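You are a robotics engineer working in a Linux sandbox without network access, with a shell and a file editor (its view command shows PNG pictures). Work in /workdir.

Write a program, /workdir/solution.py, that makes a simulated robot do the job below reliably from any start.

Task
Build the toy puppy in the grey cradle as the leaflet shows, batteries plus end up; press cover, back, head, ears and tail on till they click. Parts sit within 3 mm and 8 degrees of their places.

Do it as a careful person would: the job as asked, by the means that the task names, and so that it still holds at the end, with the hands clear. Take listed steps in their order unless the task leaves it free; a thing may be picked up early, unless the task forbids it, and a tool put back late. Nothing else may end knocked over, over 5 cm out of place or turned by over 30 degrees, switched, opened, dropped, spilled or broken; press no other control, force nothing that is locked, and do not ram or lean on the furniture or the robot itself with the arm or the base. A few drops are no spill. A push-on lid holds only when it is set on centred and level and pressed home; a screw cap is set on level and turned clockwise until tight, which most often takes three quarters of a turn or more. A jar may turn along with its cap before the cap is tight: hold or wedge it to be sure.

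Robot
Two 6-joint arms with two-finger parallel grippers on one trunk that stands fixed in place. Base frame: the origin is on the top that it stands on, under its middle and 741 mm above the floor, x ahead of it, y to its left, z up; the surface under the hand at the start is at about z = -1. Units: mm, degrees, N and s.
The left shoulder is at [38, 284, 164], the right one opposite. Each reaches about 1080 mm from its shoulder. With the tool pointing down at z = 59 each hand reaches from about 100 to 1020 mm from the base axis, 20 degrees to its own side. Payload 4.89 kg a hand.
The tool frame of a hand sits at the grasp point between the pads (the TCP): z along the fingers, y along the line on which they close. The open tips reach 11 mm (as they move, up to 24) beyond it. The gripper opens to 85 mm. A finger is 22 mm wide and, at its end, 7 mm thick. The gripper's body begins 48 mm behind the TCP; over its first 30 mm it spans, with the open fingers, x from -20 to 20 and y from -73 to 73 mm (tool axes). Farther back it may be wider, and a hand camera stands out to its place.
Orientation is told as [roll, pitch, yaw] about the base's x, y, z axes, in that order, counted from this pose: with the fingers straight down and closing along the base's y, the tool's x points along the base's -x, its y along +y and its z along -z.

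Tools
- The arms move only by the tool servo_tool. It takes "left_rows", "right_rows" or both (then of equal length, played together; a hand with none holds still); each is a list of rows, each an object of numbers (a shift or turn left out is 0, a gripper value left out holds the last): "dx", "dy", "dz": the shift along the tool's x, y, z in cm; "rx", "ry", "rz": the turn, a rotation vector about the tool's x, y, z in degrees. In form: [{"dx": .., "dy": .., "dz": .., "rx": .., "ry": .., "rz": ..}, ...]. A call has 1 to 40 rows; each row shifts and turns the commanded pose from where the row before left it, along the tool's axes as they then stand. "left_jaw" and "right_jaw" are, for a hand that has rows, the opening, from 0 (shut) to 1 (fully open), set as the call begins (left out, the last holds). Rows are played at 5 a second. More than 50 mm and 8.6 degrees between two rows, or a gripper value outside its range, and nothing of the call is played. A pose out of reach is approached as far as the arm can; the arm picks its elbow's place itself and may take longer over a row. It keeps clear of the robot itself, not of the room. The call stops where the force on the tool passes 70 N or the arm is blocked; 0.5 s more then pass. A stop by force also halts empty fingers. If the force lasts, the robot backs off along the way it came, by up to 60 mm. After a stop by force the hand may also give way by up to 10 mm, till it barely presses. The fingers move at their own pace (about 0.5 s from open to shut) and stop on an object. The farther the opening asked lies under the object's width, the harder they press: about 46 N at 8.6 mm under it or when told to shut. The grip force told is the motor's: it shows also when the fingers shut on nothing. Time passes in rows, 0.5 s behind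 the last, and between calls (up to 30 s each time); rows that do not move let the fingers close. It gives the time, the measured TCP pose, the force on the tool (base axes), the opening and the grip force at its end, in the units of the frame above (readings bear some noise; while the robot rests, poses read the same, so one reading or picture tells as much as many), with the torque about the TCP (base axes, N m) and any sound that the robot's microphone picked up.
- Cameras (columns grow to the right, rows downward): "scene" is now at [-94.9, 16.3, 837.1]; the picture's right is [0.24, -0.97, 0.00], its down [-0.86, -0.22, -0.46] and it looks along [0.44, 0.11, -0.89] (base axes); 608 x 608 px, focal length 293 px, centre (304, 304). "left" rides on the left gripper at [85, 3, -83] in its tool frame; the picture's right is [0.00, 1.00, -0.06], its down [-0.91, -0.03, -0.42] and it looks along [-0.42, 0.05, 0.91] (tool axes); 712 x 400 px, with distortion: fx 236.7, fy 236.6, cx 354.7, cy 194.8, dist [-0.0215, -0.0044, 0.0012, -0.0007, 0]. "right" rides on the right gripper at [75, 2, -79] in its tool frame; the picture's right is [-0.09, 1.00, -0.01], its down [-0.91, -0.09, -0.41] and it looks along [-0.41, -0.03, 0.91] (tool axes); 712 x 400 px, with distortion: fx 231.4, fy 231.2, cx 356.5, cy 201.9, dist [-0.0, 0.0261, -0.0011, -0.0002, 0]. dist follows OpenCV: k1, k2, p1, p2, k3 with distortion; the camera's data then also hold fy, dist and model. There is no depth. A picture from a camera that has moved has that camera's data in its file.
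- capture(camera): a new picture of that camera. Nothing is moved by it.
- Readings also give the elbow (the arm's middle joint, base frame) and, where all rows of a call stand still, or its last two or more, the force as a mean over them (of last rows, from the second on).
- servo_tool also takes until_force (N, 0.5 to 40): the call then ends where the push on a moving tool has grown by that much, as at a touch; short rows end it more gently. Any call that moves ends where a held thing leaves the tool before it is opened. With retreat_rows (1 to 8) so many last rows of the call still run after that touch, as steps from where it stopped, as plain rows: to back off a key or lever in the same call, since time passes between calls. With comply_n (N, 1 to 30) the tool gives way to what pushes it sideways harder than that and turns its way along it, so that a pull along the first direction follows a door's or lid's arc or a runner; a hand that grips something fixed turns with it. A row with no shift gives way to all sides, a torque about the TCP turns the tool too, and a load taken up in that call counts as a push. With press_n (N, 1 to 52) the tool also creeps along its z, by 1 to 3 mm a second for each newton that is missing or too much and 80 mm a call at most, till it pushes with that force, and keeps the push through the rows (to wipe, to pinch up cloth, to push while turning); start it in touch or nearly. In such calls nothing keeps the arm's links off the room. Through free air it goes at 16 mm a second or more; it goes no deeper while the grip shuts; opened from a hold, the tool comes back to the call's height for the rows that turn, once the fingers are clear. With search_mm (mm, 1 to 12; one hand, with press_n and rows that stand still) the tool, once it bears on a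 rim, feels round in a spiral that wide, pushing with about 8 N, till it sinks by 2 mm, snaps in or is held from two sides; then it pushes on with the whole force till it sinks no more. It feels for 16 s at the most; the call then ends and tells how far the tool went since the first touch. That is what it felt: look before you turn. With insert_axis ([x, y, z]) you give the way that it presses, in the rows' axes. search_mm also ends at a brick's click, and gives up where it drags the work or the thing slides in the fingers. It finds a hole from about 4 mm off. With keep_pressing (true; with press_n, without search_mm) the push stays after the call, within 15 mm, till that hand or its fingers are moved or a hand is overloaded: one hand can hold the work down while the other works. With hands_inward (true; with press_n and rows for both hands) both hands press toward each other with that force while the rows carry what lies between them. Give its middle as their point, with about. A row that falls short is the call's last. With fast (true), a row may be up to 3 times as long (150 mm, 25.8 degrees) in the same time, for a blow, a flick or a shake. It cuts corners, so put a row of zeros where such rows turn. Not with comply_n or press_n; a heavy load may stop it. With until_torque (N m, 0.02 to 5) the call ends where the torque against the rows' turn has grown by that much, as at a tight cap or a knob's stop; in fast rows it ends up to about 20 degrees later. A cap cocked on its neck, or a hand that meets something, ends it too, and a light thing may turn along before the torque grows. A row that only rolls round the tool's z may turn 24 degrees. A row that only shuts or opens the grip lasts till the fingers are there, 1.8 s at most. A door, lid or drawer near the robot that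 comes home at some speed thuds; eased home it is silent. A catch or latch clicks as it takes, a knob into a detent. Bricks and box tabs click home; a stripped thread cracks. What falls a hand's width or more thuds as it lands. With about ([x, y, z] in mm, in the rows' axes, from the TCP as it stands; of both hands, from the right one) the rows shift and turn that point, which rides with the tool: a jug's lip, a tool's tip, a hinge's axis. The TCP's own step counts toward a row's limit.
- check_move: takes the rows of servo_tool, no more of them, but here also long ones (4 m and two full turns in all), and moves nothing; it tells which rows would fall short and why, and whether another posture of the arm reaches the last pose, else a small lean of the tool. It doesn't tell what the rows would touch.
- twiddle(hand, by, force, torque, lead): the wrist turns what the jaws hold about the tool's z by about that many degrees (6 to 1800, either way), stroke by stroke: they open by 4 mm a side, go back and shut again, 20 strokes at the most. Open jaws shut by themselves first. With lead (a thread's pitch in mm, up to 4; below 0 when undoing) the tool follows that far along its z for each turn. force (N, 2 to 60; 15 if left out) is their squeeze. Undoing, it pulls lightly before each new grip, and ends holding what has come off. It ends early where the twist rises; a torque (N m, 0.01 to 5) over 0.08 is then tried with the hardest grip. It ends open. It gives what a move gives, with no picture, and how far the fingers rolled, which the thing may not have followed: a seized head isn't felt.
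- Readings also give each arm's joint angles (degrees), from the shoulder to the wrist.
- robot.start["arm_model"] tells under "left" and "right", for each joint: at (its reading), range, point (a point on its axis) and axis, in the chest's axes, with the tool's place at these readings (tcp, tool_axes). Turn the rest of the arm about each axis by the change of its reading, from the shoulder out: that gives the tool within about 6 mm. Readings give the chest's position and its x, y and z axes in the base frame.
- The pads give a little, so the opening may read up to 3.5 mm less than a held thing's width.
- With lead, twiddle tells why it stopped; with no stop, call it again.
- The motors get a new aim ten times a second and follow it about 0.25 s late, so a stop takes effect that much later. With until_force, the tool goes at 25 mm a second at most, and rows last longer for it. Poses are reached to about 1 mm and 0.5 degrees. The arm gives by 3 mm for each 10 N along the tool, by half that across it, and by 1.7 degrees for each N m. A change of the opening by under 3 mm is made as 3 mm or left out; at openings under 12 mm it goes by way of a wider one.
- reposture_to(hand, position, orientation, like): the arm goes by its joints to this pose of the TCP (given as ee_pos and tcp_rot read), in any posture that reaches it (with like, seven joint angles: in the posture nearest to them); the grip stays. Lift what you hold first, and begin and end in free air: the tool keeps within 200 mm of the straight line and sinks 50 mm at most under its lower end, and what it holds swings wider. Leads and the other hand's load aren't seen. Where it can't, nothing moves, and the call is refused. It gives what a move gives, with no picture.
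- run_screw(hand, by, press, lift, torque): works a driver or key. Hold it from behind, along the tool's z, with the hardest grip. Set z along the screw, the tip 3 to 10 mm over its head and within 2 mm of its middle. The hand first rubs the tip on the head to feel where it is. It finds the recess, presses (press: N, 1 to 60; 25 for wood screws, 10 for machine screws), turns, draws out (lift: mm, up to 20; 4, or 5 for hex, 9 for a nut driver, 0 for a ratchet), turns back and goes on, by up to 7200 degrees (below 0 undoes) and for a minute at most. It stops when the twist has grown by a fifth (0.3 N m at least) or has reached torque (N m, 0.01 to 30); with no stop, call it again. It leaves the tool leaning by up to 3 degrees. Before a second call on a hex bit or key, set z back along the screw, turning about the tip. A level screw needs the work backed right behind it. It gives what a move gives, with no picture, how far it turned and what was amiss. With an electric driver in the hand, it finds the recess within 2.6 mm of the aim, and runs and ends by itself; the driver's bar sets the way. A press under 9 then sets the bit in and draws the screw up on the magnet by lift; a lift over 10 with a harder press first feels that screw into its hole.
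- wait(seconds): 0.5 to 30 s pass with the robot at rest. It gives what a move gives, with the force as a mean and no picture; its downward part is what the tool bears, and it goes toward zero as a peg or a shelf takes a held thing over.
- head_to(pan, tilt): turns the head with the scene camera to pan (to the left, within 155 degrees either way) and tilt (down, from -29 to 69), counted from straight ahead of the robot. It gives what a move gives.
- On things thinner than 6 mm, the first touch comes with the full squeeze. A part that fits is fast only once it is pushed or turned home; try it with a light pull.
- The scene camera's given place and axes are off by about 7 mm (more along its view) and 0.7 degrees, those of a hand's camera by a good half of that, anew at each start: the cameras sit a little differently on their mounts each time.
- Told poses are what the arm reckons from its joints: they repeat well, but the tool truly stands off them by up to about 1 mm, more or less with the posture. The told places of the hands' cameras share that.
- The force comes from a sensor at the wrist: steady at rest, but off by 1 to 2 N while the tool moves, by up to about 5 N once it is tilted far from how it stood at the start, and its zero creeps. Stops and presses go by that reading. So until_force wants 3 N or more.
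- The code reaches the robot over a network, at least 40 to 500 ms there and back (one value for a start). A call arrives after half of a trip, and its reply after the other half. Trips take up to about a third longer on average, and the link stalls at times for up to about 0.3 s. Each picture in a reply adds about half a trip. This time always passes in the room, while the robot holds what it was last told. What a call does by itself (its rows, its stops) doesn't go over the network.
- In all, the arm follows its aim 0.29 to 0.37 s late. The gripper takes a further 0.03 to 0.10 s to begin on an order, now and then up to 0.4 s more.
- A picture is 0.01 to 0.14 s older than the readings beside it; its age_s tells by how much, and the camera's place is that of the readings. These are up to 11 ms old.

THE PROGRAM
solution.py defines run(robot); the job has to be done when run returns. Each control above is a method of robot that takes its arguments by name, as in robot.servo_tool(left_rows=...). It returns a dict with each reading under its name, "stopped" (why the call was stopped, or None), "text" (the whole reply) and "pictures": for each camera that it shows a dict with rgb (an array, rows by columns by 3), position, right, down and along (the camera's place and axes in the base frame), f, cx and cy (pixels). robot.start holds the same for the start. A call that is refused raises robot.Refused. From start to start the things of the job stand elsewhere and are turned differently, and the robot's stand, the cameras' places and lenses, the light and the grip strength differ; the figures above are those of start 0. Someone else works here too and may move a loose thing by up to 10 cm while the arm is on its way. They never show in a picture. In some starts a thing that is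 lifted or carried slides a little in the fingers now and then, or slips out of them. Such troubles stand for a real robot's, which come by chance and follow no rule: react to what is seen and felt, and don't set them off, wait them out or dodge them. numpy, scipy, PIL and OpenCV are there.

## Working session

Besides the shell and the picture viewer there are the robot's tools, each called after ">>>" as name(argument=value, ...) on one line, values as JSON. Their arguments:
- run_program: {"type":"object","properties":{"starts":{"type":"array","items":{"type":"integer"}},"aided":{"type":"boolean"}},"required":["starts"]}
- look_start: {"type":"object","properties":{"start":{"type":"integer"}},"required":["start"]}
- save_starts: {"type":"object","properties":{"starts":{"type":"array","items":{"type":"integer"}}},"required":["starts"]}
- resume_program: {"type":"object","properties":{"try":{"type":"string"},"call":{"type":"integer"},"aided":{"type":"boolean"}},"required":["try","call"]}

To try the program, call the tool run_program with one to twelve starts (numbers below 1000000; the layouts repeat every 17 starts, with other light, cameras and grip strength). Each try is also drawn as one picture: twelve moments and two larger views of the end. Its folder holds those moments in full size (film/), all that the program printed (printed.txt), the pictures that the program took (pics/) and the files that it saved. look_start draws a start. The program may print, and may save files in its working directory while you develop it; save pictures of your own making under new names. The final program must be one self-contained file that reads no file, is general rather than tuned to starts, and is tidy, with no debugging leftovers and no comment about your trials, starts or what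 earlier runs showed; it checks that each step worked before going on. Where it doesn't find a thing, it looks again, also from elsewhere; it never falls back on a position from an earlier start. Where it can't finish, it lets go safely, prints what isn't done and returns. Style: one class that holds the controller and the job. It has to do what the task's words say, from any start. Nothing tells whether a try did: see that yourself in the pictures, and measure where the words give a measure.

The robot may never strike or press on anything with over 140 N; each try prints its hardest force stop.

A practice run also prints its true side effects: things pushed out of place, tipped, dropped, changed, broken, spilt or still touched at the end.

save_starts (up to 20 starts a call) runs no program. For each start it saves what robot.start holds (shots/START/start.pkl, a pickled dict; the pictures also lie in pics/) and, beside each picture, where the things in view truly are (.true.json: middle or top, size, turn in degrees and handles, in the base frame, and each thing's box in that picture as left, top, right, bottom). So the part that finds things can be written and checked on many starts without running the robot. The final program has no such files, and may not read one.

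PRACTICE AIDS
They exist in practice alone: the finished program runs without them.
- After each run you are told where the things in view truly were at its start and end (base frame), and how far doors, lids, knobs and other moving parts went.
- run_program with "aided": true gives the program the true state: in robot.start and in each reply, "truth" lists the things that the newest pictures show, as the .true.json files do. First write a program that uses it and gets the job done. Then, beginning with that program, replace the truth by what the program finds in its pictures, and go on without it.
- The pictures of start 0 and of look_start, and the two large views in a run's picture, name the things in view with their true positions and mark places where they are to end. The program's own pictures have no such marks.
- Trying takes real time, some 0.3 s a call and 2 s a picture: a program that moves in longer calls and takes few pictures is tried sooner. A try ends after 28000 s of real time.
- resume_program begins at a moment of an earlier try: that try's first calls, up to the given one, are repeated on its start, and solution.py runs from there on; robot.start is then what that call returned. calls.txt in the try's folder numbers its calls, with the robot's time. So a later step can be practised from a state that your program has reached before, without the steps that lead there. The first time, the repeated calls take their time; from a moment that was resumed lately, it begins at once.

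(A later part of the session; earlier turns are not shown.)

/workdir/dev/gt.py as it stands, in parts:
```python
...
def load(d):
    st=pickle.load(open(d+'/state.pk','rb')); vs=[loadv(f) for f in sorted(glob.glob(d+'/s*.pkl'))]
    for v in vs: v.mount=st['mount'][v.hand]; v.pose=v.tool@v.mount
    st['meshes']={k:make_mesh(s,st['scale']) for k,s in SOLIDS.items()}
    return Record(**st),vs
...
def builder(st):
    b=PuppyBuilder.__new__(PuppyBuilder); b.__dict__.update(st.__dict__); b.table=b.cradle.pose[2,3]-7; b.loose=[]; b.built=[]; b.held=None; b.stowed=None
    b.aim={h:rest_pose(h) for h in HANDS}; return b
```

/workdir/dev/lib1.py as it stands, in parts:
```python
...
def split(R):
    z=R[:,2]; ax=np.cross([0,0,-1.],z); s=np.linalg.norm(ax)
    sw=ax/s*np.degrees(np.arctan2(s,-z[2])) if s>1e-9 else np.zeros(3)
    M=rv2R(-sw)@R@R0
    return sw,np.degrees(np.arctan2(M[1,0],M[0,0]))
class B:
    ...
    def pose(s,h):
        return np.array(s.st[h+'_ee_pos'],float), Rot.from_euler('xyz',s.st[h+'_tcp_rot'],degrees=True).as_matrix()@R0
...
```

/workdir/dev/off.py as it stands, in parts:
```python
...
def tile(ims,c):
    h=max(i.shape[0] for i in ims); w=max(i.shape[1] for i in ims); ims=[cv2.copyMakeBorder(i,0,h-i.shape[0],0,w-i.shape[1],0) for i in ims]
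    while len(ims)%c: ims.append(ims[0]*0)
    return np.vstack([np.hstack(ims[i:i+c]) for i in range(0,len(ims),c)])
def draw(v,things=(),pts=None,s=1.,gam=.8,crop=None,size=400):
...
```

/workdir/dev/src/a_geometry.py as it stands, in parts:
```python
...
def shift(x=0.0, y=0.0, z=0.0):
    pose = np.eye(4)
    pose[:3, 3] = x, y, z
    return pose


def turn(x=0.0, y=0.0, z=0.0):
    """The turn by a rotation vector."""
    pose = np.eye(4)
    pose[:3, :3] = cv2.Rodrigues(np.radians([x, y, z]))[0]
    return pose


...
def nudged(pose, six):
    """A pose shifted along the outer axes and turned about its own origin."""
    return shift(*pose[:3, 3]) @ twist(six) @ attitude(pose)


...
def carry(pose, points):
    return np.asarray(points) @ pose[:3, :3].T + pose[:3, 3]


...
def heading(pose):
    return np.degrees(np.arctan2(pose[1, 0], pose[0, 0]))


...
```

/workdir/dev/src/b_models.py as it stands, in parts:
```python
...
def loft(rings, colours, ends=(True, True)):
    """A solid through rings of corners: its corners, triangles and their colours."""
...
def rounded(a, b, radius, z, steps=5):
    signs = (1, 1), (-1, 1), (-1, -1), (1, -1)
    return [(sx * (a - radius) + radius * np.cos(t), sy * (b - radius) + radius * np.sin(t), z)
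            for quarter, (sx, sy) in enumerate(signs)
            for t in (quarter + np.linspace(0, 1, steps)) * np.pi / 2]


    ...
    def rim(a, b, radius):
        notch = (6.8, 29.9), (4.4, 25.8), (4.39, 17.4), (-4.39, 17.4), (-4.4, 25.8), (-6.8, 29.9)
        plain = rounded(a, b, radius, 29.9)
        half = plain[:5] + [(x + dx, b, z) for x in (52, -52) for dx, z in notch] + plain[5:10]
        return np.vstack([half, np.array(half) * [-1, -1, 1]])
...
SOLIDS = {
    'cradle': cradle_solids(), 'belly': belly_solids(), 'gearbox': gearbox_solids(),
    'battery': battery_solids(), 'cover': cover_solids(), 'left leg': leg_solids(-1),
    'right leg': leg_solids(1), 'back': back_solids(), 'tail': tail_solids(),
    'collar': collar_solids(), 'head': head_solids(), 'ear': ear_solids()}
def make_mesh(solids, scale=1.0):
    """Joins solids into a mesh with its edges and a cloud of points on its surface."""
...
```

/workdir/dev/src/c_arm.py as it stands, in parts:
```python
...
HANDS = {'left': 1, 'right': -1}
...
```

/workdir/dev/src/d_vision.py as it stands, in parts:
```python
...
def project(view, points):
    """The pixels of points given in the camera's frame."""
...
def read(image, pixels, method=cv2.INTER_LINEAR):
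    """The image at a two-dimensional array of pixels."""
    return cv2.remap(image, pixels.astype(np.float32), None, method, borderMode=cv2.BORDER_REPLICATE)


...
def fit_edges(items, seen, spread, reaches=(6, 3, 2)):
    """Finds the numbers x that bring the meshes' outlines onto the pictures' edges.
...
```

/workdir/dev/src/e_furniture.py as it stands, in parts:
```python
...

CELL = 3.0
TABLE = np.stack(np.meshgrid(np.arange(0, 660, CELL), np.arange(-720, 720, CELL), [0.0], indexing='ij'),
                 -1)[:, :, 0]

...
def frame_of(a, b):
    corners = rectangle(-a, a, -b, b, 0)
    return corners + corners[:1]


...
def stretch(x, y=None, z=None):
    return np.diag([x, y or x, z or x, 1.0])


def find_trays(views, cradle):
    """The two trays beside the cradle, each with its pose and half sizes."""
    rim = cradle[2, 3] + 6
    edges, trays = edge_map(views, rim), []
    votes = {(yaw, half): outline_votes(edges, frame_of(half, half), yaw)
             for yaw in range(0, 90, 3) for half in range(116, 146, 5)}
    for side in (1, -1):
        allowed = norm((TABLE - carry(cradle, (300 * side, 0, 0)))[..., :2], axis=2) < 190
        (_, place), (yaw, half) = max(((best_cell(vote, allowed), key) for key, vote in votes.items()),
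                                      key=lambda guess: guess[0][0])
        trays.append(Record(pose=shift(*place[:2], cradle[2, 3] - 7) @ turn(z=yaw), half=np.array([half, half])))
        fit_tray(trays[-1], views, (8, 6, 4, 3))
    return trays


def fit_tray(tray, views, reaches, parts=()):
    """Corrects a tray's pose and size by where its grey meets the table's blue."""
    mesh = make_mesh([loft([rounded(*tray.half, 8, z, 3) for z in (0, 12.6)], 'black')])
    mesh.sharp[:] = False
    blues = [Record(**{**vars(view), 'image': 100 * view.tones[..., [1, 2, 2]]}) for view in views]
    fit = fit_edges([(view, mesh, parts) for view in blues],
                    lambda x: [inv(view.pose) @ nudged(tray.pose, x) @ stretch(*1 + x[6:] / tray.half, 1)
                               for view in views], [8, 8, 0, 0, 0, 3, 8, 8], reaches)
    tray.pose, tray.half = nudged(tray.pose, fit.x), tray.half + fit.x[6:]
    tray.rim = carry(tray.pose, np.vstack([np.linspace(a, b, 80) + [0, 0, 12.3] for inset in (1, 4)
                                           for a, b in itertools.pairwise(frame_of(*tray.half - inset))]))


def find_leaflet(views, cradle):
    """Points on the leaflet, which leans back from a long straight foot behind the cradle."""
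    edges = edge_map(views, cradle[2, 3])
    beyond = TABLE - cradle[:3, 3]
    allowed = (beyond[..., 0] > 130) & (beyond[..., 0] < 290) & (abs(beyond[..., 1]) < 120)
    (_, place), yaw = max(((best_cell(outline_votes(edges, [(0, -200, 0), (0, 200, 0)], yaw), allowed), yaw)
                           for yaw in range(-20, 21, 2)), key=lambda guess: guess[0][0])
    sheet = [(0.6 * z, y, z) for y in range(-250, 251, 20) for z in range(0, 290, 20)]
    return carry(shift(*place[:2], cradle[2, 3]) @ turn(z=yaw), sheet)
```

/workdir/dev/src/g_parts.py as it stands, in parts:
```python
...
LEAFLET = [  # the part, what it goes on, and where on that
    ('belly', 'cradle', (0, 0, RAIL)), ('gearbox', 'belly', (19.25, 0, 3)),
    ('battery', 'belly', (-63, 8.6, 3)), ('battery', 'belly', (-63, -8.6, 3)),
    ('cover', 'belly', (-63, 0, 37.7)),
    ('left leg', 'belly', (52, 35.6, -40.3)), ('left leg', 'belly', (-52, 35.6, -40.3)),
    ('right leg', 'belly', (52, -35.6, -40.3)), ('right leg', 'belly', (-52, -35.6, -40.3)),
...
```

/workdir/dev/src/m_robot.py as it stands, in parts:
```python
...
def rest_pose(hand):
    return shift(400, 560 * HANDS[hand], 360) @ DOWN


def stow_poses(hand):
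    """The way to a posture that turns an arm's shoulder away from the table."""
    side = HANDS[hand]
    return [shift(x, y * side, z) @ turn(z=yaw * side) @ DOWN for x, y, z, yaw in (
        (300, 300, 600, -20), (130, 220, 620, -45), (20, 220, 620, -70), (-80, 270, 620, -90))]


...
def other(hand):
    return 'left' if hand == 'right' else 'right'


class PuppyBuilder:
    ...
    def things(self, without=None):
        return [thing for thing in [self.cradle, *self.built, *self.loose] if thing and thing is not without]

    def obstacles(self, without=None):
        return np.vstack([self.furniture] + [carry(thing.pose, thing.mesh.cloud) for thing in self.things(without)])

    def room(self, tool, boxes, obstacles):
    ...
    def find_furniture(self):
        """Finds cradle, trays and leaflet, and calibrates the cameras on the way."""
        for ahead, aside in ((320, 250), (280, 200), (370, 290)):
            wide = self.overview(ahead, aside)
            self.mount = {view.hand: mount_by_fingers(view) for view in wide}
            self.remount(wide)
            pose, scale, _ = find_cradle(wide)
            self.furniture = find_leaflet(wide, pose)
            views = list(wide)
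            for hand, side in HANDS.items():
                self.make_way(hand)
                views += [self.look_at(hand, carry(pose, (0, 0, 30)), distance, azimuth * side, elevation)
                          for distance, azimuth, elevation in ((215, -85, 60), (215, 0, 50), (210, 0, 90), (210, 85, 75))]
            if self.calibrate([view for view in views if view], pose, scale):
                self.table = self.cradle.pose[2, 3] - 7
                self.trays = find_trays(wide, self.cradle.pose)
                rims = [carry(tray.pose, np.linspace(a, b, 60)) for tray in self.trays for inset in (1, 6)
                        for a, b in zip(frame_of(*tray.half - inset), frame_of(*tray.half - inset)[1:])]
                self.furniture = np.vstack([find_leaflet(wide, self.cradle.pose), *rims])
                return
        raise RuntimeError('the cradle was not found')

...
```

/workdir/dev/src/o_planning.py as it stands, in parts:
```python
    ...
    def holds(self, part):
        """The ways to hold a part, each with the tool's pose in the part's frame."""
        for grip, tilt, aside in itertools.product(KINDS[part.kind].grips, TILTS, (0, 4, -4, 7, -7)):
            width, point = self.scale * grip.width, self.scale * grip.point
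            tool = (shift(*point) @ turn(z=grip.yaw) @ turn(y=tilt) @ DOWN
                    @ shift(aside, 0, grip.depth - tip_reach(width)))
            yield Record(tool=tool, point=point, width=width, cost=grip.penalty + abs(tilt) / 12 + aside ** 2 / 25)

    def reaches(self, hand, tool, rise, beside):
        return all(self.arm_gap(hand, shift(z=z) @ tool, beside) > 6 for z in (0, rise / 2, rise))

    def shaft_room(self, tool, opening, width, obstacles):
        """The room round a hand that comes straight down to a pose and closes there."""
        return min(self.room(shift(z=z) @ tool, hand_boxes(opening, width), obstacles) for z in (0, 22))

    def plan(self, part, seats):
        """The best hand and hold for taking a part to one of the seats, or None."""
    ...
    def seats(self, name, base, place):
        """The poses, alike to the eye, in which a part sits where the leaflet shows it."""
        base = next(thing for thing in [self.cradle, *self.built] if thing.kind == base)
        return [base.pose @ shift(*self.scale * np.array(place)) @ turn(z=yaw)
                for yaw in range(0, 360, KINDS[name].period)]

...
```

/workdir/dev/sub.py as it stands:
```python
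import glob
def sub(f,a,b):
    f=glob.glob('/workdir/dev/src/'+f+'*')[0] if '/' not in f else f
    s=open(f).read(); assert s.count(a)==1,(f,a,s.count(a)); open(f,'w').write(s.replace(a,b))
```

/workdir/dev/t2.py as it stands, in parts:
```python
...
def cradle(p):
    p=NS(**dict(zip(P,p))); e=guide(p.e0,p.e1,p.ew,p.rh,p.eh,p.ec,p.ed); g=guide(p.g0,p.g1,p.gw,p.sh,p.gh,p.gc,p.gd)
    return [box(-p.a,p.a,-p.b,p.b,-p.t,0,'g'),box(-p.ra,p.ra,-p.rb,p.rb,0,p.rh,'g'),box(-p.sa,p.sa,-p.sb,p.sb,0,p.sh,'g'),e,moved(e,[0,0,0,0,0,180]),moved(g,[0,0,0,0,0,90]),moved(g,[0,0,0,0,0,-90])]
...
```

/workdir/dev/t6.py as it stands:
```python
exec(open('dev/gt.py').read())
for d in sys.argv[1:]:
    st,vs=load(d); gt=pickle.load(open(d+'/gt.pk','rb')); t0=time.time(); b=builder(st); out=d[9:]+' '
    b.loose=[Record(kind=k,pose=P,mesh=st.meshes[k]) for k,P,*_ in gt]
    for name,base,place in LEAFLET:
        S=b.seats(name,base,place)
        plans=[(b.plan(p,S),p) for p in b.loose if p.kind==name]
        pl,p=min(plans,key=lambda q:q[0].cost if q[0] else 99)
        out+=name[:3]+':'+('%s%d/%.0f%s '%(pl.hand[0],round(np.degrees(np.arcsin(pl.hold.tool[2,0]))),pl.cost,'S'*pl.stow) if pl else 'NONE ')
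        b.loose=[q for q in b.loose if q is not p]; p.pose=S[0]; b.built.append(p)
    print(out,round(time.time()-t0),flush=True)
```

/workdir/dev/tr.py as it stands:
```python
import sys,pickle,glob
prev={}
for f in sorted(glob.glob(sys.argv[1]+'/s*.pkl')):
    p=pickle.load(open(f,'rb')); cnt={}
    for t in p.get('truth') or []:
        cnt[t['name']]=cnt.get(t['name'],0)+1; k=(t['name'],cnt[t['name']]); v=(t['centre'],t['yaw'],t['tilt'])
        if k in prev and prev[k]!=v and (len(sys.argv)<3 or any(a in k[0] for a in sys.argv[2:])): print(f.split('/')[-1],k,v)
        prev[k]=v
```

```bash
cd /workdir; cat > /tmp/e.py <<'E'
exec(open('/workdir/dev/sub.py').read())
sub('e_',"""    mesh = make_mesh([loft([rounded(*tray.half, 8, z, 3) for z in (0, 12.6)], 'black')])""","""    mesh = make_mesh([loft([rounded(*tray.half - 3, 8, z, 3) for z in (0, RIM)], 'black')])""")
sub('e_',"CELL = 3.0\n","CELL = 3.0\nRIM = 12.6\n")
sub('e_',"[0, 0, 12.3] for inset in (1, 4)","[0, 0, RIM] for inset in (0, 4)")
E
python3 /tmp/e.py
cat > dev/t7.py <<'E'
exec(open('dev/gt.py').read())
for d in sys.argv[1:]:
    st,vs=load(d); gt=pickle.load(open(d+'/gt.pk','rb'))
    parts=[Record(kind=k,pose=P,mesh=st.meshes[k]) for k,P,*_ in gt]
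    trays=find_trays(vs[:2],st.cradle.pose); out=d[9:].ljust(8)
    tr={t['name']:t for v in vs for t in v.truth if 'tray' in t['name']}
    def err(T):
        t=min(tr.values(),key=lambda t:norm(np.array(t['centre'][:2])-T.pose[:2,3]))
        dy=(heading(T.pose)-t['yaw']+45)%90-45
        return '%s %.1f %s | '%((T.pose[:2,3]-t['centre'][:2]).round(0),dy,(np.sort(T.half)-np.sort(t['size'])[1:]/2).round(1))
    for i,T in enumerate(trays):
        out+=err(T)
        fit_tray(T,vs[-8:][4*i:4*i+4],(10,8,6,4,3,2),parts); out+=err(T)+'|'
    print(' '.join(out.split()),flush=True)
    s=pickle.load(open(d+'/state.pk','rb')); s['trays']=trays; pickle.dump(s,open(d+'/state.pk','wb'))
E
ls -d runs/01[12]_start* | OMP_NUM_THREADS=1 xargs -P2 -n7 python3 dev/t7.py
```

```text
start4 [-1. 2.] 0.4 [-2.9 -1.3] | [-0. 1.] 0.2 [-0.1 -0.2] | |[-0. -0.] -0.6 [-1.2 -0.8] | [ 1. -0.] -0.4 [0.7 0.7] | |
start16 [ 4. -2.] 0.1 [-2.8 1.2] | [ 2. -0.] 0.1 [-1.5 -0. ] | |[ 0. -3.] 0.4 [-0.5 -0.3] | [ 1. -2.] 0.4 [-0.2 -0.1] | |
start5 [ 1. -0.] -0.3 [-1.3 0.3] | [ 1. -0.] -0.7 [ 0. -0.1] | |[-0. -1.] -0.0 [-2.1 -2. ] | [ 3. -1.] 0.1 [-0.1 -0.1] | |
start0 [7. 2.] 0.3 [-0.4 6.6] | [ 1. -0.] -0.0 [0.8 0.6] | |[-1. 0.] -0.1 [-2.6 -1.1] | [ 2. -0.] 0.1 [-0.3 -0.4] | |
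start1 [-1. -0.] -0.2 [-1.2 -1.9] | [-1. 0.] 0.0 [ 0. -2.3] | |[-1. 0.] 0.3 [-2.7 -2.1] | [-0. -2.] 0.5 [ 1.2 -0.2] | |
start6 [-1. -1.] 0.4 [-0.7 -0.4] | [-1. -1.] 0.4 [1.3 0.5] | |[ 1. -1.] -0.0 [-1.6 0.4] | [-0. -2.] 0.1 [ 1.5 -0.5] | |
start10 [-1. 2.] -0.0 [-2.6 -0.4] | [-0. 1.] -0.2 [-0.5 1.2] | |[1. 2.] -0.2 [-2. -2.4] | [ 1. -1.] -0.0 [-0.1 -0.7] | |
start7 [-1. -2.] 0.4 [-1.4 -1.2] | [ 1. -2.] 0.4 [-0.1 -0.5] | |[ 2. -1.] -0.2 [-1.7 0.7] | [ 1. -2.] -0.4 [-0.2 -0.6] | |
start11 [-0. -1.] -0.1 [-0.8 -0.9] | [ 1. -1.] -0.1 [0.3 0.7] | |[ 0. -2.] 0.3 [-3.4 -1.3] | [ 1. -1.] 0.1 [0.3 0.3] | |
start8 [1. 1.] 0.3 [-3.2 -0.9] | [1. 1.] 0.2 [ 1.4 -0. ] | |[10. -1.] 0.1 [-0.9 -0.9] | [ 1. -1.] 0.1 [ 0. -0.2] | |
start2 [8. 0.] -0.1 [-4.1 -6.1] | [ 9. -0.] -0.1 [-2.1 -4.9] | |[-0. -1.] 0.6 [-2.1 -1.4] | [ 2. -2.] 0.4 [ 0.8 -0.3] | |
start9 [-0. -1.] -0.4 [-0.3 -0.8] | [ 0. -0.] -0.3 [0.5 0.1] | |[-0. 12.] 0.3 [4. 5.9] | [ 1. 10.] 0.2 [4.8 6.5] | |
start3 [ 1. -2.] 0.6 [-2.8 -0.9] | [ 2. -1.] 0.5 [-1.5 -0.3] | |[ 0. -0.] -0.4 [-2.2 -1.7] | [ 0. -1.] -0.6 [ 0.4 -0.3] | |
```

```bash
cd /workdir; cat > /tmp/v.py <<'E'
exec(open('dev/gt.py').read())
ims=[]
for d,i in (('runs/012_start2',0),('runs/012_start9',1)):
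    st,vs=load(d)
    ims+=[draw(v,pts=st.trays[i].rim[:320],s=.6) for v in [vs[i]]+vs[-8:][4*i:4*i+4]]+[np.zeros((10,10,3),np.uint8)]
cv2.imwrite('/tmp/a.jpg',tile(ims,3))
E
python3 /tmp/v.py
```

```text
(no output)
```

View /tmp/a.jpg

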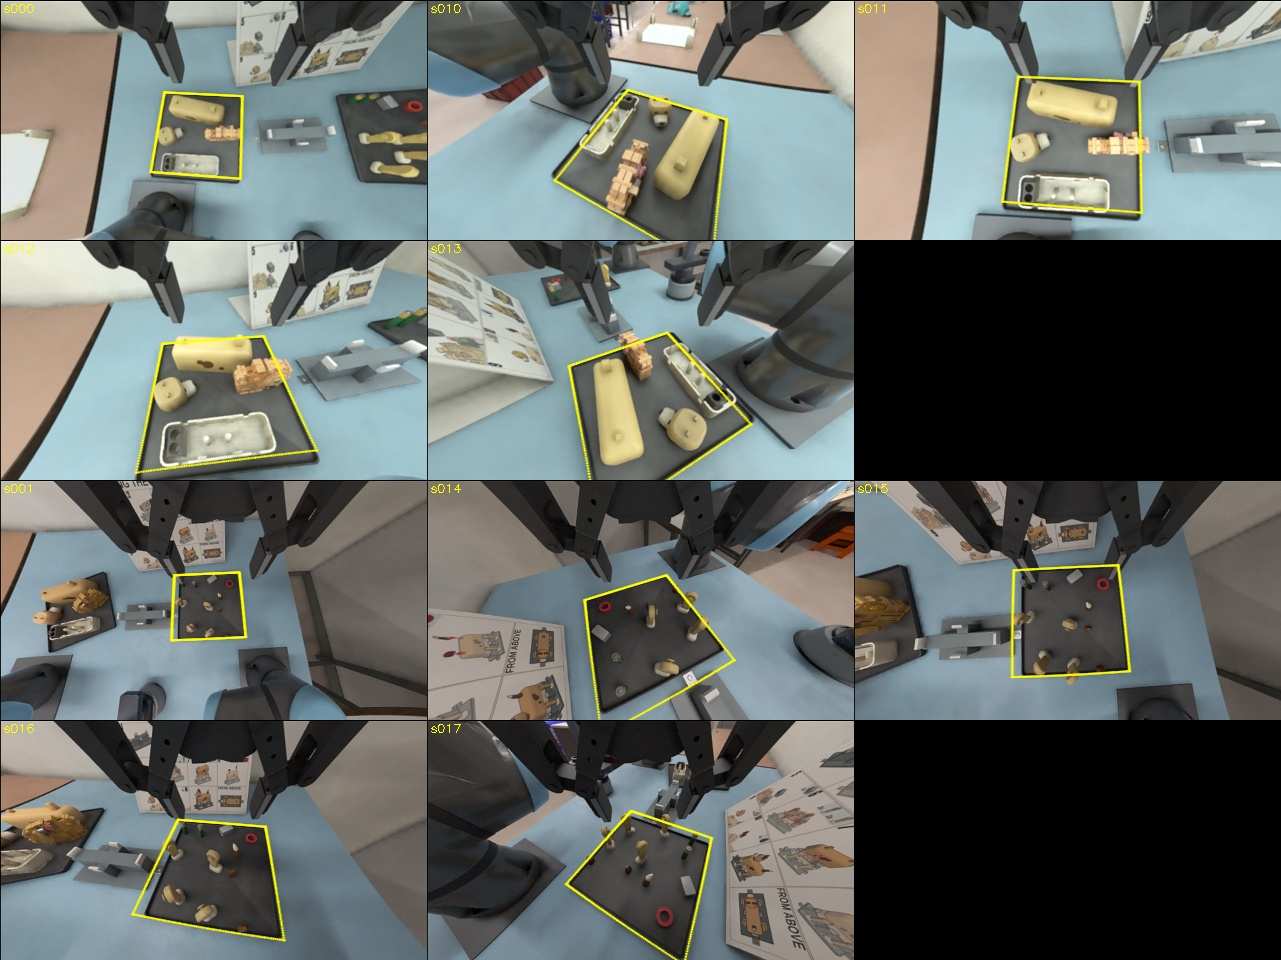

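```bash
cd /workdir; python3 - <<'E'
s=open('dev/src/e_furniture.py').read()
a=s.index("        trays.append(Record(pose=shift(*place"); b=s.index("def find_leaflet")
s=s[:a]+'''        trays.append(make_tray(shift(*place[:2], cradle[2, 3] - 7) @ turn(z=yaw), np.array([half, half])))
    return trays


def make_tray(pose, half):
    rim = [np.linspace(a, b, 120) + [0, 0, RIM] for inset in (0, 4)
           for a, b in itertools.pairwise(frame_of(*half - inset))]
    return Record(pose=pose, half=half, rim=carry(pose, np.vstack(rim)))


def fit_tray(tray, views, parts=()):
    """A tray with its pose and size corrected by where its grey meets the table's colour."""
    hues = [Record(**{**vars(view), 'image': 100 * view.tones[..., [1, 2, 2]]}) for view in views]
    fits = []
    for half in tray.half + np.array([[0], [-11], [11]]):
        mesh = make_mesh([loft([rounded(*half - 3, 8, z, 3) for z in (0, RIM)], 'black')])
        mesh.sharp[:] = False
        fit = fit_edges([(view, mesh, parts) for view in hues],
                        lambda x: [inv(view.pose) @ nudged(tray.pose, x) @ stretch(*1 + x[6:] / half, 1)
                                   for view in views], [8, 8, 0, 0, 0, 3, 8, 8], (14, 12, 9, 6, 4, 3, 2))
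        fits.append((fit.weights.mean(), make_tray(nudged(tray.pose, fit.x), half + fit.x[6:])))
    return max(fits, key=lambda fit: fit[0])[1]


'''+s[b:]
open('dev/src/e_furniture.py','w').write(s)
s=open('dev/t7.py').read()
s=s.replace("fit_tray(T,vs[-8:][4*i:4*i+4],(10,8,6,4,3,2),parts); out+=err(T)+'|'","T=trays[i]=fit_tray(T,vs[-8:][4*i:4*i+4],[st.cradle]); out+=err(T)+'|'")
open('dev/t7.py','w').write(s)
E
ls -d runs/01[12]_start* | OMP_NUM_THREADS=1 xargs -P2 -n7 python3 dev/t7.py
```

```text
start16 [ 2. -5.] -1.0 [5. 0.5] | [ 2. -0.] 0.2 [-1.5 0.3] | |[1. 2.] -1.0 [ 0. -4.5] | [ 1. -2.] 0.4 [-0.2 0.1] | |
start4 [4. 0.] 0.0 [ 1.5 -3.5] | [-0. 1.] 0.3 [-0.5 -0.3] | |[0. 6.] -1.0 [6.5 1.5] | [ 1. -0.] -0.4 [0.4 0.5] | |
start0 [ 5. -3.] -2.0 [6. 1.5] | [ 1. -0.] -0.1 [0.8 0.8] | |[-2. 4.] 1.0 [ 1. -3.5] | [ 1. -1.] -0.1 [-0.1 0.5] | |
start5 [ 2. -1.] -1.0 [ 0. -5.] | [ 0. -1.] -0.9 [-0. 0.5] | |[-1. 3.] 1.0 [5. 0.] | [ 3. -1.] 0.1 [-0.3 -0. ] | |
start1 [ 1. -4.] 1.0 [ 4. -1.] | [ 0. -1.] -0.1 [-0. 0.8] | |[-2. 4.] 0.0 [ 4. -1.] | [-0. -2.] 0.5 [ 1.1 -0.2] | |
start6 [2. 0.] 1.0 [ 0.5 -4.5] | [-1. -1.] 0.4 [1.1 0.4] | |[ 0. -1.] -1.0 [ 0.5 -4.5] | [ 1. -1.] 0.0 [1.2 0.9] | |
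start10 [5. 2.] 1.0 [ 1. -4.5] | [-0. 1.] -0.1 [-0.8 1.2] | |[2. 4.] 0.0 [ 1. -4.5] | [ 1. -1.] -0.0 [ 0.2 -0.5] | |
start7 [-1. -4.] 0.0 [ 2.5 -3. ] | [ 1. -2.] 0.4 [ 0.1 -0.2] | |[2. 2.] 1.0 [ 2.5 -3. ] | [ 6. -2.] -0.2 [0.1 7.2] | |
start11 [ 1. -2.] -1.0 [ 4. -0.5] | [ 1. -1.] -0.1 [-0. 0.6] | |[2. 0.] -1.0 [ 4. -0.5] | [ 1. -1.] 0.1 [0.5 0.6] | |
start8 [ 0. -2.] 0.0 [ 2. -3.] | [1. 1.] 0.2 [1.5 0.4] | |[8. 2.] 2.0 [ 2. -3.] | [ 1. -0.] 0.2 [0.9 0.3] | |
start2 [5. 0.] 1.0 [ 0. -5.5] | [-0. -0.] -0.1 [0.4 1.5] | |[-1. 2.] -1.0 [ 5. -0.5] | [ 2. -1.] 0.5 [-0. 0.] | |
start9 [ 2. -3.] 0.0 [6.5 1.5] | [ 0. -0.] -0.3 [0.3 0.1] | |[1. 7.] 0.0 [6.5 1.5] | [ 1. -1.] 0.2 [ 0.2 -0.2] | |
start3 [ 1. -5.] 1.0 [4.5 0. ] | [ 2. -1.] 0.5 [-1.9 -0.4] | |[0. 5.] -2.0 [4.5 0. ] | [ 0. -1.] -0.6 [-0. -0.5] | |
```

```bash
cd /workdir; sed -i 's/\[st.cradle\])/[st.cradle,*parts])/; s/        out+=err(T)$/        pass/' dev/t7.py
ls -d runs/01[12]_start* | OMP_NUM_THREADS=1 xargs -P2 -n7 python3 dev/t7.py; sed -i "s/(('runs\/012_start2',0),('runs\/012_start9',1))/(('runs\/012_start7',1),)/" /tmp/v.py; python3 /tmp/v.py
```

```text
start4 [-0. 1.] 0.3 [-0.5 -0.4] | |[-10. -0.] -0.4 [-5.2 -4.2] | |
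start16 [ 1. -1.] 0.2 [-1.8 -1.8] | |[ 1. -2.] 0.4 [-0.2 0. ] | |
start0 [ 1. -0.] -0.1 [0.5 0.5] | |[ 2. -0.] -0.0 [-0.7 -0.7] | |
start5 [ 1. -0.] -0.7 [-0.3 -0.2] | |[ 3. -1.] 0.1 [-0.6 -0.4] | |
start1 [ 1. -1.] -0.0 [-0.2 0.2] | |[-0. -2.] 0.5 [1.3 0. ] | |
start6 [-1. -1.] 0.4 [1.3 0.6] | |[-0. -2.] 0.1 [ 1.5 -0.4] | |
start10 [1. 1.] -0.1 [-0.6 0.3] | |[ 1. -1.] 0.0 [-0.2 -0.7] | |
start7 [ 1. -2.] 0.4 [-0.4 -0.7] | |[ 1. -2.] -0.4 [-0.3 -0.5] | |
start11 [ 0. -1.] -0.1 [-0. -0.2] | |[ 1. -1.] 0.1 [0.5 0.6] | |
start8 [1. 1.] 0.2 [1.5 0.3] | |[ 0. -1.] 0.1 [-0.3 -0.7] | |
start2 [ 1. -0.] -0.1 [0.4 0.3] | |[ 2. -2.] 0.4 [ 0.7 -0.3] | |
start9 [ 0. -0.] -0.3 [ 0.1 -0.2] | |[ 1. -1.] 0.2 [ 0.3 -0.2] | |
start3 [ 2. -1.] 0.5 [-1.7 -0.3] | |[ 0. -1.] -0.6 [-0. -0.6] | |
```

View /tmp/a.jpg

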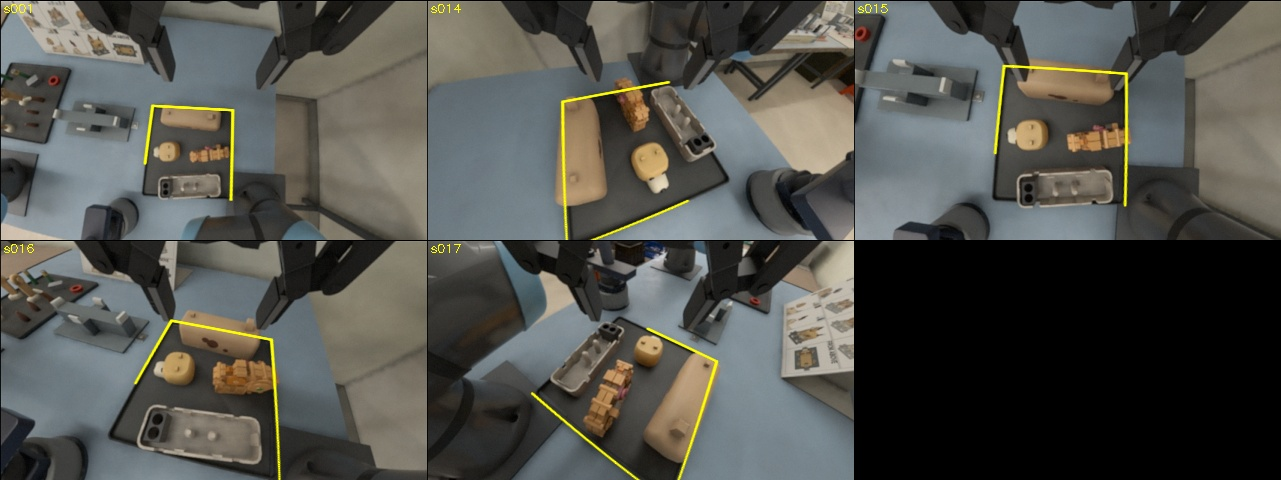

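```bash
cd /workdir; cat > /tmp/e.py <<'E'
exec(open('/workdir/dev/sub.py').read())
sub('e_',"""    hues = [Record(**{**vars(view), 'image': 100 * view.tones[..., [1, 2, 2]]}) for view in views]
    fits = []
""","""    around, hues, fits = make_tray(tray.pose, tray.half + 25).rim, [], []
    for view in views:
        table = np.median(read(view.tones, project(view, carry(inv(view.pose), around))[None])[0, :, 1:], 0)
        share = np.clip(view.tones[..., 1:] @ table / (table @ table), 0, 1)
        hues.append(Record(**{**vars(view), 'image': np.dstack([30 * share] * 3)}))
""")
E
python3 /tmp/e.py; sed -i 's/\[st.cradle,\*parts\])/[st.cradle,*parts*int(os.environ["P"])])/' dev/t7.py
for P in 0 1; do ls -d runs/01[12]_start* | P=$P OMP_NUM_THREADS=1 xargs -P2 -n7 python3 dev/t7.py; done
```

```text
start4 [0. 1.] 0.3 [1.9 0.5] | |[ 1. -0.] -0.3 [0.6 0.6] | |
start16 [ 0. -0.] 0.5 [0.1 2.3] | |[ 0. -1.] 0.5 [1.5 1.7] | |
start0 [-0. -0.] 0.1 [1.9 2.3] | |[ 1. -1.] -0.1 [0.1 0.7] | |
start5 [-0. -1.] -0.3 [2.1 2.1] | |[1. 1.] 0.1 [2.2 2.4] | |
start1 [ 1. -0.] -0.1 [1.6 1.9] | |[-0. 1.] 0.1 [0. 1.3] | |
start6 [-1. -1.] 0.4 [1.1 0.6] | |[ 0. -0.] 0.2 [2.7 2.3] | |
start10 [-0. -0.] -0.3 [2.2 1.6] | |[0. 1.] -0.1 [2. 0.7] | |
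start7 [ 0. -1.] 0.4 [0.7 1.1] | |[ 8. -1.] -0.1 [0.8 9.2] | |
start11 [ 0. -1.] -0.0 [1. 1.7] | |[ 1. -0.] 0.3 [1.1 1.1] | |
start8 [1. 1.] 0.3 [1.3 0.9] | |[ 1. -0.] 0.2 [0.6 0.4] | |
start9 [0. 0.] -0.3 [1.7 1.7] | |[-0. -0.] 0.3 [1.6 1.6] | |
start2 [-0. 1.] -0.0 [2. 2.] | |[-0. -1.] 0.5 [0.1 1.9] | |
start3 [1. 0.] 0.4 [1.3 1.3] | |[0. 0.] -0.4 [1.5 0.3] | |
start4 [0. 1.] 0.3 [1.9 0.5] | |[ 1. -0.] -0.3 [0.6 0.6] | |
start16 [ 0. -0.] 0.5 [0.1 2.2] | |[ 0. -1.] 0.5 [1.5 1.7] | |
start5 [-0. -1.] -0.3 [2.1 2.1] | |[1. 1.] 0.1 [2.2 2.4] | |
start0 [-0. -0.] 0.1 [1.9 2.3] | |[ 2. -1.] -0.2 [0.1 0.7] | |
start6 [-1. -1.] 0.4 [1.2 0.5] | |[ 0. -0.] 0.3 [2.4 1.9] | |
start1 [ 1. -0.] -0.1 [1.3 1.3] | |[ 1. -0.] 0.3 [1.6 0.9] | |
start10 [-0. -0.] -0.3 [2.1 1.6] | |[0. 1.] -0.1 [2. 0.7] | |
start7 [ 0. -1.] 0.4 [0.7 1.1] | |[-0. -1.] -0.1 [0.5 0.8] | |
start11 [ 1. -1.] -0.1 [0.7 1.3] | |[ 1. -0.] 0.3 [1.1 1.1] | |
start8 [1. 1.] 0.3 [1.3 0.7] | |[ 1. -0.] 0.2 [1.1 0.9] | |
start2 [-0. -0.] -0.1 [1.1 1.7] | |[-0. -1.] 0.5 [0.1 2. ] | |
start9 [0. 0.] -0.3 [1.7 1.7] | |[-0. -0.] 0.3 [1.6 1.6] | |
start3 [3. 1.] 0.5 [-0.1 -0.4] | |[ 0. -0.] -0.5 [ 0.5 -0.1] | |
```

```bash
cd /workdir; sed -i 's/rounded(\*half - 3, 8, z, 3)/rounded(*half - 1.8, 8, z, 3)/' dev/src/e_furniture.py
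ls -d runs/01[12]_start* | P=1 OMP_NUM_THREADS=1 xargs -P2 -n7 python3 dev/t7.py >/dev/null
cat > /tmp/e.py <<'E'
exec(open('/workdir/dev/sub.py').read())
sub('m_',"""                rims = [carry(tray.pose, np.linspace(a, b, 60)) for tray in self.trays for inset in (1, 6)
                        for a, b in zip(frame_of(*tray.half - inset), frame_of(*tray.half - inset)[1:])]
                self.furniture = np.vstack([find_leaflet(wide, self.cradle.pose), *rims])
""","""                self.furniture = find_leaflet(wide, self.cradle.pose)
""")
sub('m_',"""        return np.vstack([self.furniture] + [carry(thing.pose, thing.mesh.cloud) for thing in self.things(without)])
""","""        return np.vstack([self.furniture] + [tray.rim for tray in self.trays]
                         + [carry(thing.pose, thing.mesh.cloud) for thing in self.things(without)])
""")
E
python3 /tmp/e.py; ls -d runs/01[12]_start* | OMP_NUM_THREADS=1 xargs -P2 -n7 python3 dev/t6.py
cat > /tmp/g.py <<'E'
exec(open('dev/gt.py').read())
for d in sorted(glob.glob('runs/01[12]_start*')):
    st=Record(**pickle.load(open(d+'/state.pk','rb'))); gt=pickle.load(open(d+'/gt.pk','rb')); ms={k:make_mesh(s,st.scale) for k,s in SOLIDS.items()}
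    o=[]
    for k,P,*_ in gt:
        g=max((np.sort((T.half-4-abs(carry(inv(T.pose)@P,ms[k].corners)[:,:2])).min(0)) for T in st.trays),key=lambda g:g[0])
        if g[0]<14: o.append('%s %.0f/%.0f'%(k[:3],*g))
    print(d[9:],'%.2f'%st.scale,', '.join(o))
E
python3 /tmp/g.py
```

```text
start16 bel:NONE gea:l0/-2 bat:r0/-1 bat:r0/-1 cov:r0/4 lef:r0/2 lef:r0/2 rig:r0/1 rig:r0/1 bac:l0/-2 tai:r0/-0 col:r0/1 hea:l-12/-2 ear:r12/2 ear:r25/4  8
start4 bel:r50/5 gea:r0/-2 bat:l0/-2 bat:l0/-1 cov:l0/-0 lef:l12/2 lef:r0/8S rig:l0/1 rig:r0/8S bac:r0/-2 tai:l0/0 col:l0/1 hea:r0/-2 ear:l0/0 ear:l0/1  10
start0 bel:r0/7S gea:l0/-2 bat:r0/-1 bat:r0/0 cov:r0/1 lef:r12/2 lef:r0/1 rig:r0/1 rig:r0/2 bac:l0/-2 tai:r0/-0 col:r0/1 hea:l-12/-1 ear:r0/0 ear:r0/0  8
start5 bel:r0/7S gea:l0/-1 bat:r0/-1 bat:r0/0 cov:r0/-0 lef:r12/2 lef:r0/1 rig:r0/1 rig:r0/1 bac:l0/-2 tai:r0/1 col:r0/1 hea:l-12/-1 ear:r0/0 ear:r0/0  7
start1 bel:l0/-1 gea:l0/-2 bat:r0/-1 bat:r0/-1 cov:r0/-0 lef:r0/0 lef:r0/1 rig:r0/1 rig:r0/1 bac:l0/-2 tai:r0/-0 col:r0/2 hea:l0/-2 ear:r0/-0 ear:NONE  7
start6 bel:l-12/10S gea:r0/-2 bat:l0/-1 bat:l0/-0 cov:l0/3 lef:l12/2 lef:l0/1 rig:l0/1 rig:l0/1 bac:r0/-2 tai:l0/1 col:l0/2 hea:r12/0 ear:l0/1 ear:l0/2  8
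start10 bel:l25/5 gea:l0/-1 bat:r0/-2 bat:r0/-2 cov:r0/-1 lef:r0/0 lef:r12/1 rig:r0/0 rig:r0/0 bac:l0/-1 tai:r0/-1 col:r0/-0 hea:l-12/1 ear:l12/11S ear:NONE  5
start7 bel:r-12/-0 gea:r0/-1 bat:l0/-3 bat:l0/-2 cov:l0/-1 lef:l12/1 lef:r-25/12S rig:l0/-1 rig:l0/-0 bac:r0/-1 tai:l0/-1 col:l0/0 hea:r0/-1 ear:l25/4 ear:l25/4  5
start11 bel:l12/0 gea:l0/-0 bat:r0/-1 bat:r0/-0 cov:r0/-1 lef:r12/2 lef:r0/1 rig:r0/1 rig:r12/1 bac:l0/-1 tai:r0/-1 col:r0/-0 hea:l0/-1 ear:r0/-1 ear:r25/3  5
start2 bel:l38/3 gea:l0/1 bat:r0/-1 bat:r0/-0 cov:r0/-0 lef:r12/2 lef:NONE rig:r0/1 rig:r0/1 bac:l0/-2 tai:r0/-1 col:r0/0 hea:l12/-1 ear:r12/3 ear:l0/8S  8
start3 bel:l-12/-1 gea:l0/-2 bat:r0/-1 bat:r0/0 cov:r0/1 lef:r12/2 lef:r0/1 rig:r0/1 rig:r0/1 bac:l0/-2 tai:r0/-1 col:r0/1 hea:l0/-2 ear:r-12/2 ear:r38/5  8
start8 bel:r-38/4 gea:r0/-2 bat:l0/-1 bat:l0/-0 cov:l0/1 lef:l12/1 lef:l0/1 rig:l0/0 rig:l0/1 bac:r0/-2 tai:l0/0 col:NONE hea:r0/-2 ear:l0/0 ear:l12/3  21
start9 bel:l12/-1 gea:l0/-1 bat:r0/-1 bat:r0/0 cov:r0/3 lef:r12/2 lef:r0/1 rig:r0/1 rig:r0/1 bac:l0/-2 tai:r0/-0 col:r0/0 hea:l12/0 ear:r0/-0 ear:NONE  7
start16 1.07 bel 4/28, gea -7/87, lef 4/35, lef 0/103, cov 1/91, hea 13/93
start0 0.97 bel 2/7, gea 4/96, bat 10/50, rig -0/92, bac 8/25, hea 5/88
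start1 1.08 bel 11/30, bat 4/28, lef 8/88, rig 3/30, col 4/18, bac 11/30, hea 9/85, ear 11/42
start10 1.08 bel 0/34, lef 10/112, rig 10/110, cov 12/110, bac 5/29
start11 0.94 bel 5/25, gea 5/85, bat -1/20, col 12/24, bac 6/24
start2 0.99 gea -2/115, hea 9/95
start3 0.99 bel 3/18, gea 10/93, bat 9/20, col 2/22, cov 2/81, bac -1/29, ear 11/47
start4 0.98 gea 13/107, bat 11/54, hea 10/96
start5 1.04 bel 5/19, gea 6/97, rig 14/99, rig 7/40, col 8/33
start6 1.02 lef 8/42, rig 8/109, col 6/23, cov 3/84, hea 4/86
start7 1.06 bel -0/32, gea 8/112, bac -0/40
start8 1.02 bel 7/32, bat 12/50, col 7/13, cov -1/101, bac 14/37, hea 8/78, ear 9/67
start9 0.93 gea -2/88, bat 10/37, lef 3/107, rig 7/106, cov 6/94, hea -2/88, ear -0/56
```

```bash
cd /workdir; cat > dev/t8.py <<'E'
exec(open('dev/gt.py').read())
def top(b,p,R=170):
    im=np.zeros((2*R,2*R,3),np.uint8); O=b.obstacles(p)
    for pts,col in ((O,None),(carry(p.pose,p.mesh.cloud),(0,0,255))):
        for q in pts[np.argsort(pts[:,2])]:
            u=(R-(q-p.pose[:3,3])[[1,0]]).astype(int); cv2.circle(im,tuple(map(int,u)),1,col or (120,int(min(255,90+2*q[2])),90),-1)
    return im
ims=[]
for a in sys.argv[1:]:
    n,k=a.split(':'); d=glob.glob('runs/01[125]_start'+n)[0]
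    st,vs=load(d); gt=pickle.load(open(d+'/gt.pk','rb')); b=builder(st)
    b.loose=[Record(kind=k,pose=P,mesh=st.meshes[k]) for k,P,*_ in gt]
    for name,base,place in LEAFLET:
        S=b.seats(name,base,place)
        plans=[(b.plan(p,S) if name.startswith(k) else None,p) for p in b.loose if p.kind==name]
        pl,p=min(plans,key=lambda q:q[0].cost if q[0] else 99)
        if name.startswith(k) and not pl:
            O=b.obstacles(p); print(a,p.pose[:3,3],heading(p.pose))
            for hand in HANDS:
                R=[(b.shaft_room(p.pose@h.tool,h.width+7,h.width,O),b.reaches(hand,p.pose@h.tool,115,stow_poses(other(hand))[-1]),any(b.reaches(hand,s@h.tool,90,rest_pose(other(hand))) for s in S),max(b.shaft_room(s@h.tool,h.width+7,h.width,O) for s in S)) for h in b.holds(p)]
                R=np.array(R,float); print(' ',hand,len(R),'room',R[:,0].max(),'reach',R[:,1].sum(),(R[:,0]*R[:,1]).max(),'+seat',(R[:,0]*R[:,1]*R[:,2]).max(),(R[:,0]*R[:,1]*R[:,2]*(R[:,3]>1)).max())
            ims.append(top(b,p)); break
        b.loose=[q for q in b.loose if q is not p]; p.pose=S[0]; b.built.append(p)
cv2.imwrite('/tmp/a.jpg',tile(ims,3))
E
OMP_NUM_THREADS=1 python3 dev/t8.py 16:bel 1:ear 10:ear 2:left 8:col 9:ear
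```

```text
16:bel [226.86 415.63   2.35] 101.3333918729116
  left 540 room 13.716432571411133 reach 60.0 -0.0 +seat -0.0 -0.0
  right 540 room 13.716432571411133 reach 236.0 -0.0 +seat -0.0 -0.0
1:ear [ 301.63 -392.35   -4.82] 79.30586424480639
  left 180 room 1.4309406280517578 reach 80.0 1.4309406280517578 +seat 1.4309406280517578 1.4309406280517578
  right 180 room 1.4309406280517578 reach 50.0 1.423460841178894 +seat 1.423460841178894 1.423460841178894
10:ear [ 209.79 -428.29   -4.61] 9.370419376889005
  left 180 room 6.59018157204947 reach 0.0 -0.0 +seat -0.0 -0.0
  right 180 room 6.59018157204947 reach 0.0 -0.0 +seat -0.0 -0.0
2:left [ 274.3  -280.26   -6.01] 177.61392501068718
  left 180 room 0.0 reach 140.0 0.0 +seat 0.0 0.0
  right 180 room 0.0 reach 120.0 0.0 +seat 0.0 0.0
8:col [357.93 105.58  -0.06] 68.0
  left 1620 room 0.563232421875 reach 1425.0 0.563232421875 +seat 0.563232421875 0.563232421875
  right 1620 room 0.563232421875 reach 1510.0 0.563232421875 +seat 0.563232421875 0.563232421875
9:ear [ 214.28 -283.92    1.82] -165.49651157809265
  left 180 room 0.0 reach 70.0 -0.0 +seat -0.0 -0.0
  right 180 room 0.0 reach 60.0 -0.0 +seat -0.0 -0.0
```

View /tmp/a.jpg

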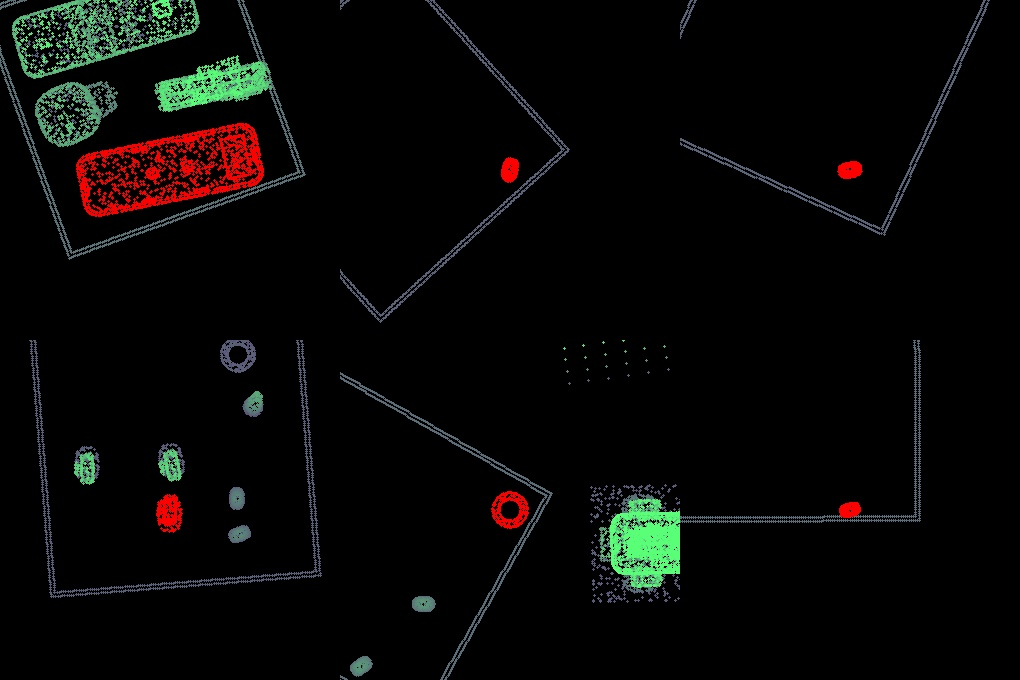

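```bash
cd /workdir; grep -E "#(24[6-9]|25[0-2]) " runs/014_start11/log.txt | cut -c1-220; grep -rhoiE ".{80}(left the tool|leaves|slipp|no longer).{160}" runs/*/printed.txt runs/*/log.txt | head -5; python3 dev/tr.py runs/014_start11 collar | head; python3 dev/tr.py runs/013_start11 collar | head -3;  grep -E "PLAN|look s0(7[4-9]|8[0-5])" runs/014_start11/log.txt | cut -c1-60; sed -n '/PLAN head/,/TRUTH/p' runs/014_start11/log.txt | grep -E "HEIGHT|press" | cut -c1-200
```

```text
   #246 t563 l 8 [311.   -6.3 106.5] lean [0.  0.1] yaw 96.2 err [-0.  -0.6  4.9] F [ 0.3 -0.1  0.6] w 54.8 {'until_force': 6} NOT stopped in row 8 (left hand): FORCE; the commanded pose now lies on the row's line, as fa
   #247 t566 l 10 [311.3  -6.1 111.4] lean [0.  0.1] yaw 96.2 err [ 0.  -0.8 -0.2] F [-1.25  1.79  8.78] w 54.8 {'press_n': 10}   
   #248 t569 l 10 [311.3  -6.9 111.2] lean [0.3 0.2] yaw 96.1 err [ 0.1  0.  -0.1] F [-1.87  3.79 18.32] w 54.8 {'press_n': 20}   
   #249 t572 l 10 [311.4  -6.9 111.1] lean [0.3 0.2] yaw 96.1 err [ 0.3 -0.4 -6. ] F [-5.14  6.76 38.31] w 54.8 {'press_n': 45}   {'heard': 'snap'}
   #250 t574 l 1 [311.7  -7.3 105.1] lean [-0.1 -0. ] yaw 96.1 err [-0.1  0.2  0. ] F [-0.12  0.19  0.84] w 61.6    
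   #251 t576 l 8 [311.6  -7.1 175.1] lean [-0.1 -0. ] yaw 96.1 err [ -0.8   0.7 -16.2] F [ 0.1  0.  -0.3] w 61.6  NOT  
   #252 t577 l 1 [310.8  -6.4 158.9] lean [-0.1 -0. ] yaw 96.1 err [ 0.1 -0.1 -0.1] F [-0.08 -0.2  -0.1 ] w 76.8    
s084.pkl ('red collar', 1) ([376.0, -333.0, 4.0], -180.0, 0)
s085.pkl ('red collar', 1) ([360.0, -310.0, 4.0], -179.0, 0)
PLAN left leg [ 330.1 -271.1   -1.4] [ 0.   0.  18.1] right 
PLAN left leg [ 337.9 -220.    -1.4] [  0.    0.  -72.3] rig
PLAN right leg [ 262.2 -222.9   -1.4] [  0.    0.  111.2] ri
PLAN right leg [ 249.4 -308.2   -1.4] [ 0.   0.  84.2] right
PLAN back [388.3 236.9  -1.3] [  -0.    -0.  -104.8] left co
   look s074 left #242
   look s075 right #244
   look s076 left #253
   look s077 right #254
PLAN tail [ 364.9 -366.3   -1.5] [ 0.  0. 80.] right cost -0
   look s078 right #257
   look s079 right #260
   look s080 right #265
   look s081 left #267
   look s082 right #276
   look s083 left #277
PLAN collar [ 412.2 -383.8   -1.5] [0. 0. 0.] right cost 1.2
   look s084 right #280
   look s085 right #283
PLAN head [309.3 289.5  -1.4] [ 0.   0.  57.1] left cost -1.
PLAN ear [ 321.2 -337.6   -1.6] [  0.    0.  -33.4] right co
PLAN ear [ 230.4 -375.1   -1.6] [  0.    0.  135.6] right co
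HEIGHT [ 0.14 -0.2   8.86]
   #315 t711 l 10 [306.4  45.5 176.7] lean [0.5 0.5] yaw 96.1 err [ 0.3 -0.3 -1.2] F [-1.15  1.54  9.06] w 50.4 {'press_n': 10}   
HEIGHT [ 0.34 -0.2   7.66]
   #316 t714 l 10 [306.7  45.2 175.5] lean [0.8 0.6] yaw 95.8 err [ 0.1 -0.1 -1.6] F [-1.33  2.79 17.87] w 50.4 {'press_n': 20}   
HEIGHT [ 0.44 -0.3   6.06]
   #317 t717 l 10 [306.8  45.1 173.9] lean [0.9 0.4] yaw 95.8 err [ 0.  -0.2 -7.7] F [-4.98  7.34 38.16] w 50.4 {'press_n': 45}   {'heard': 'snap'}
HEIGHT [ 0.44 -0.5  -1.64]
```

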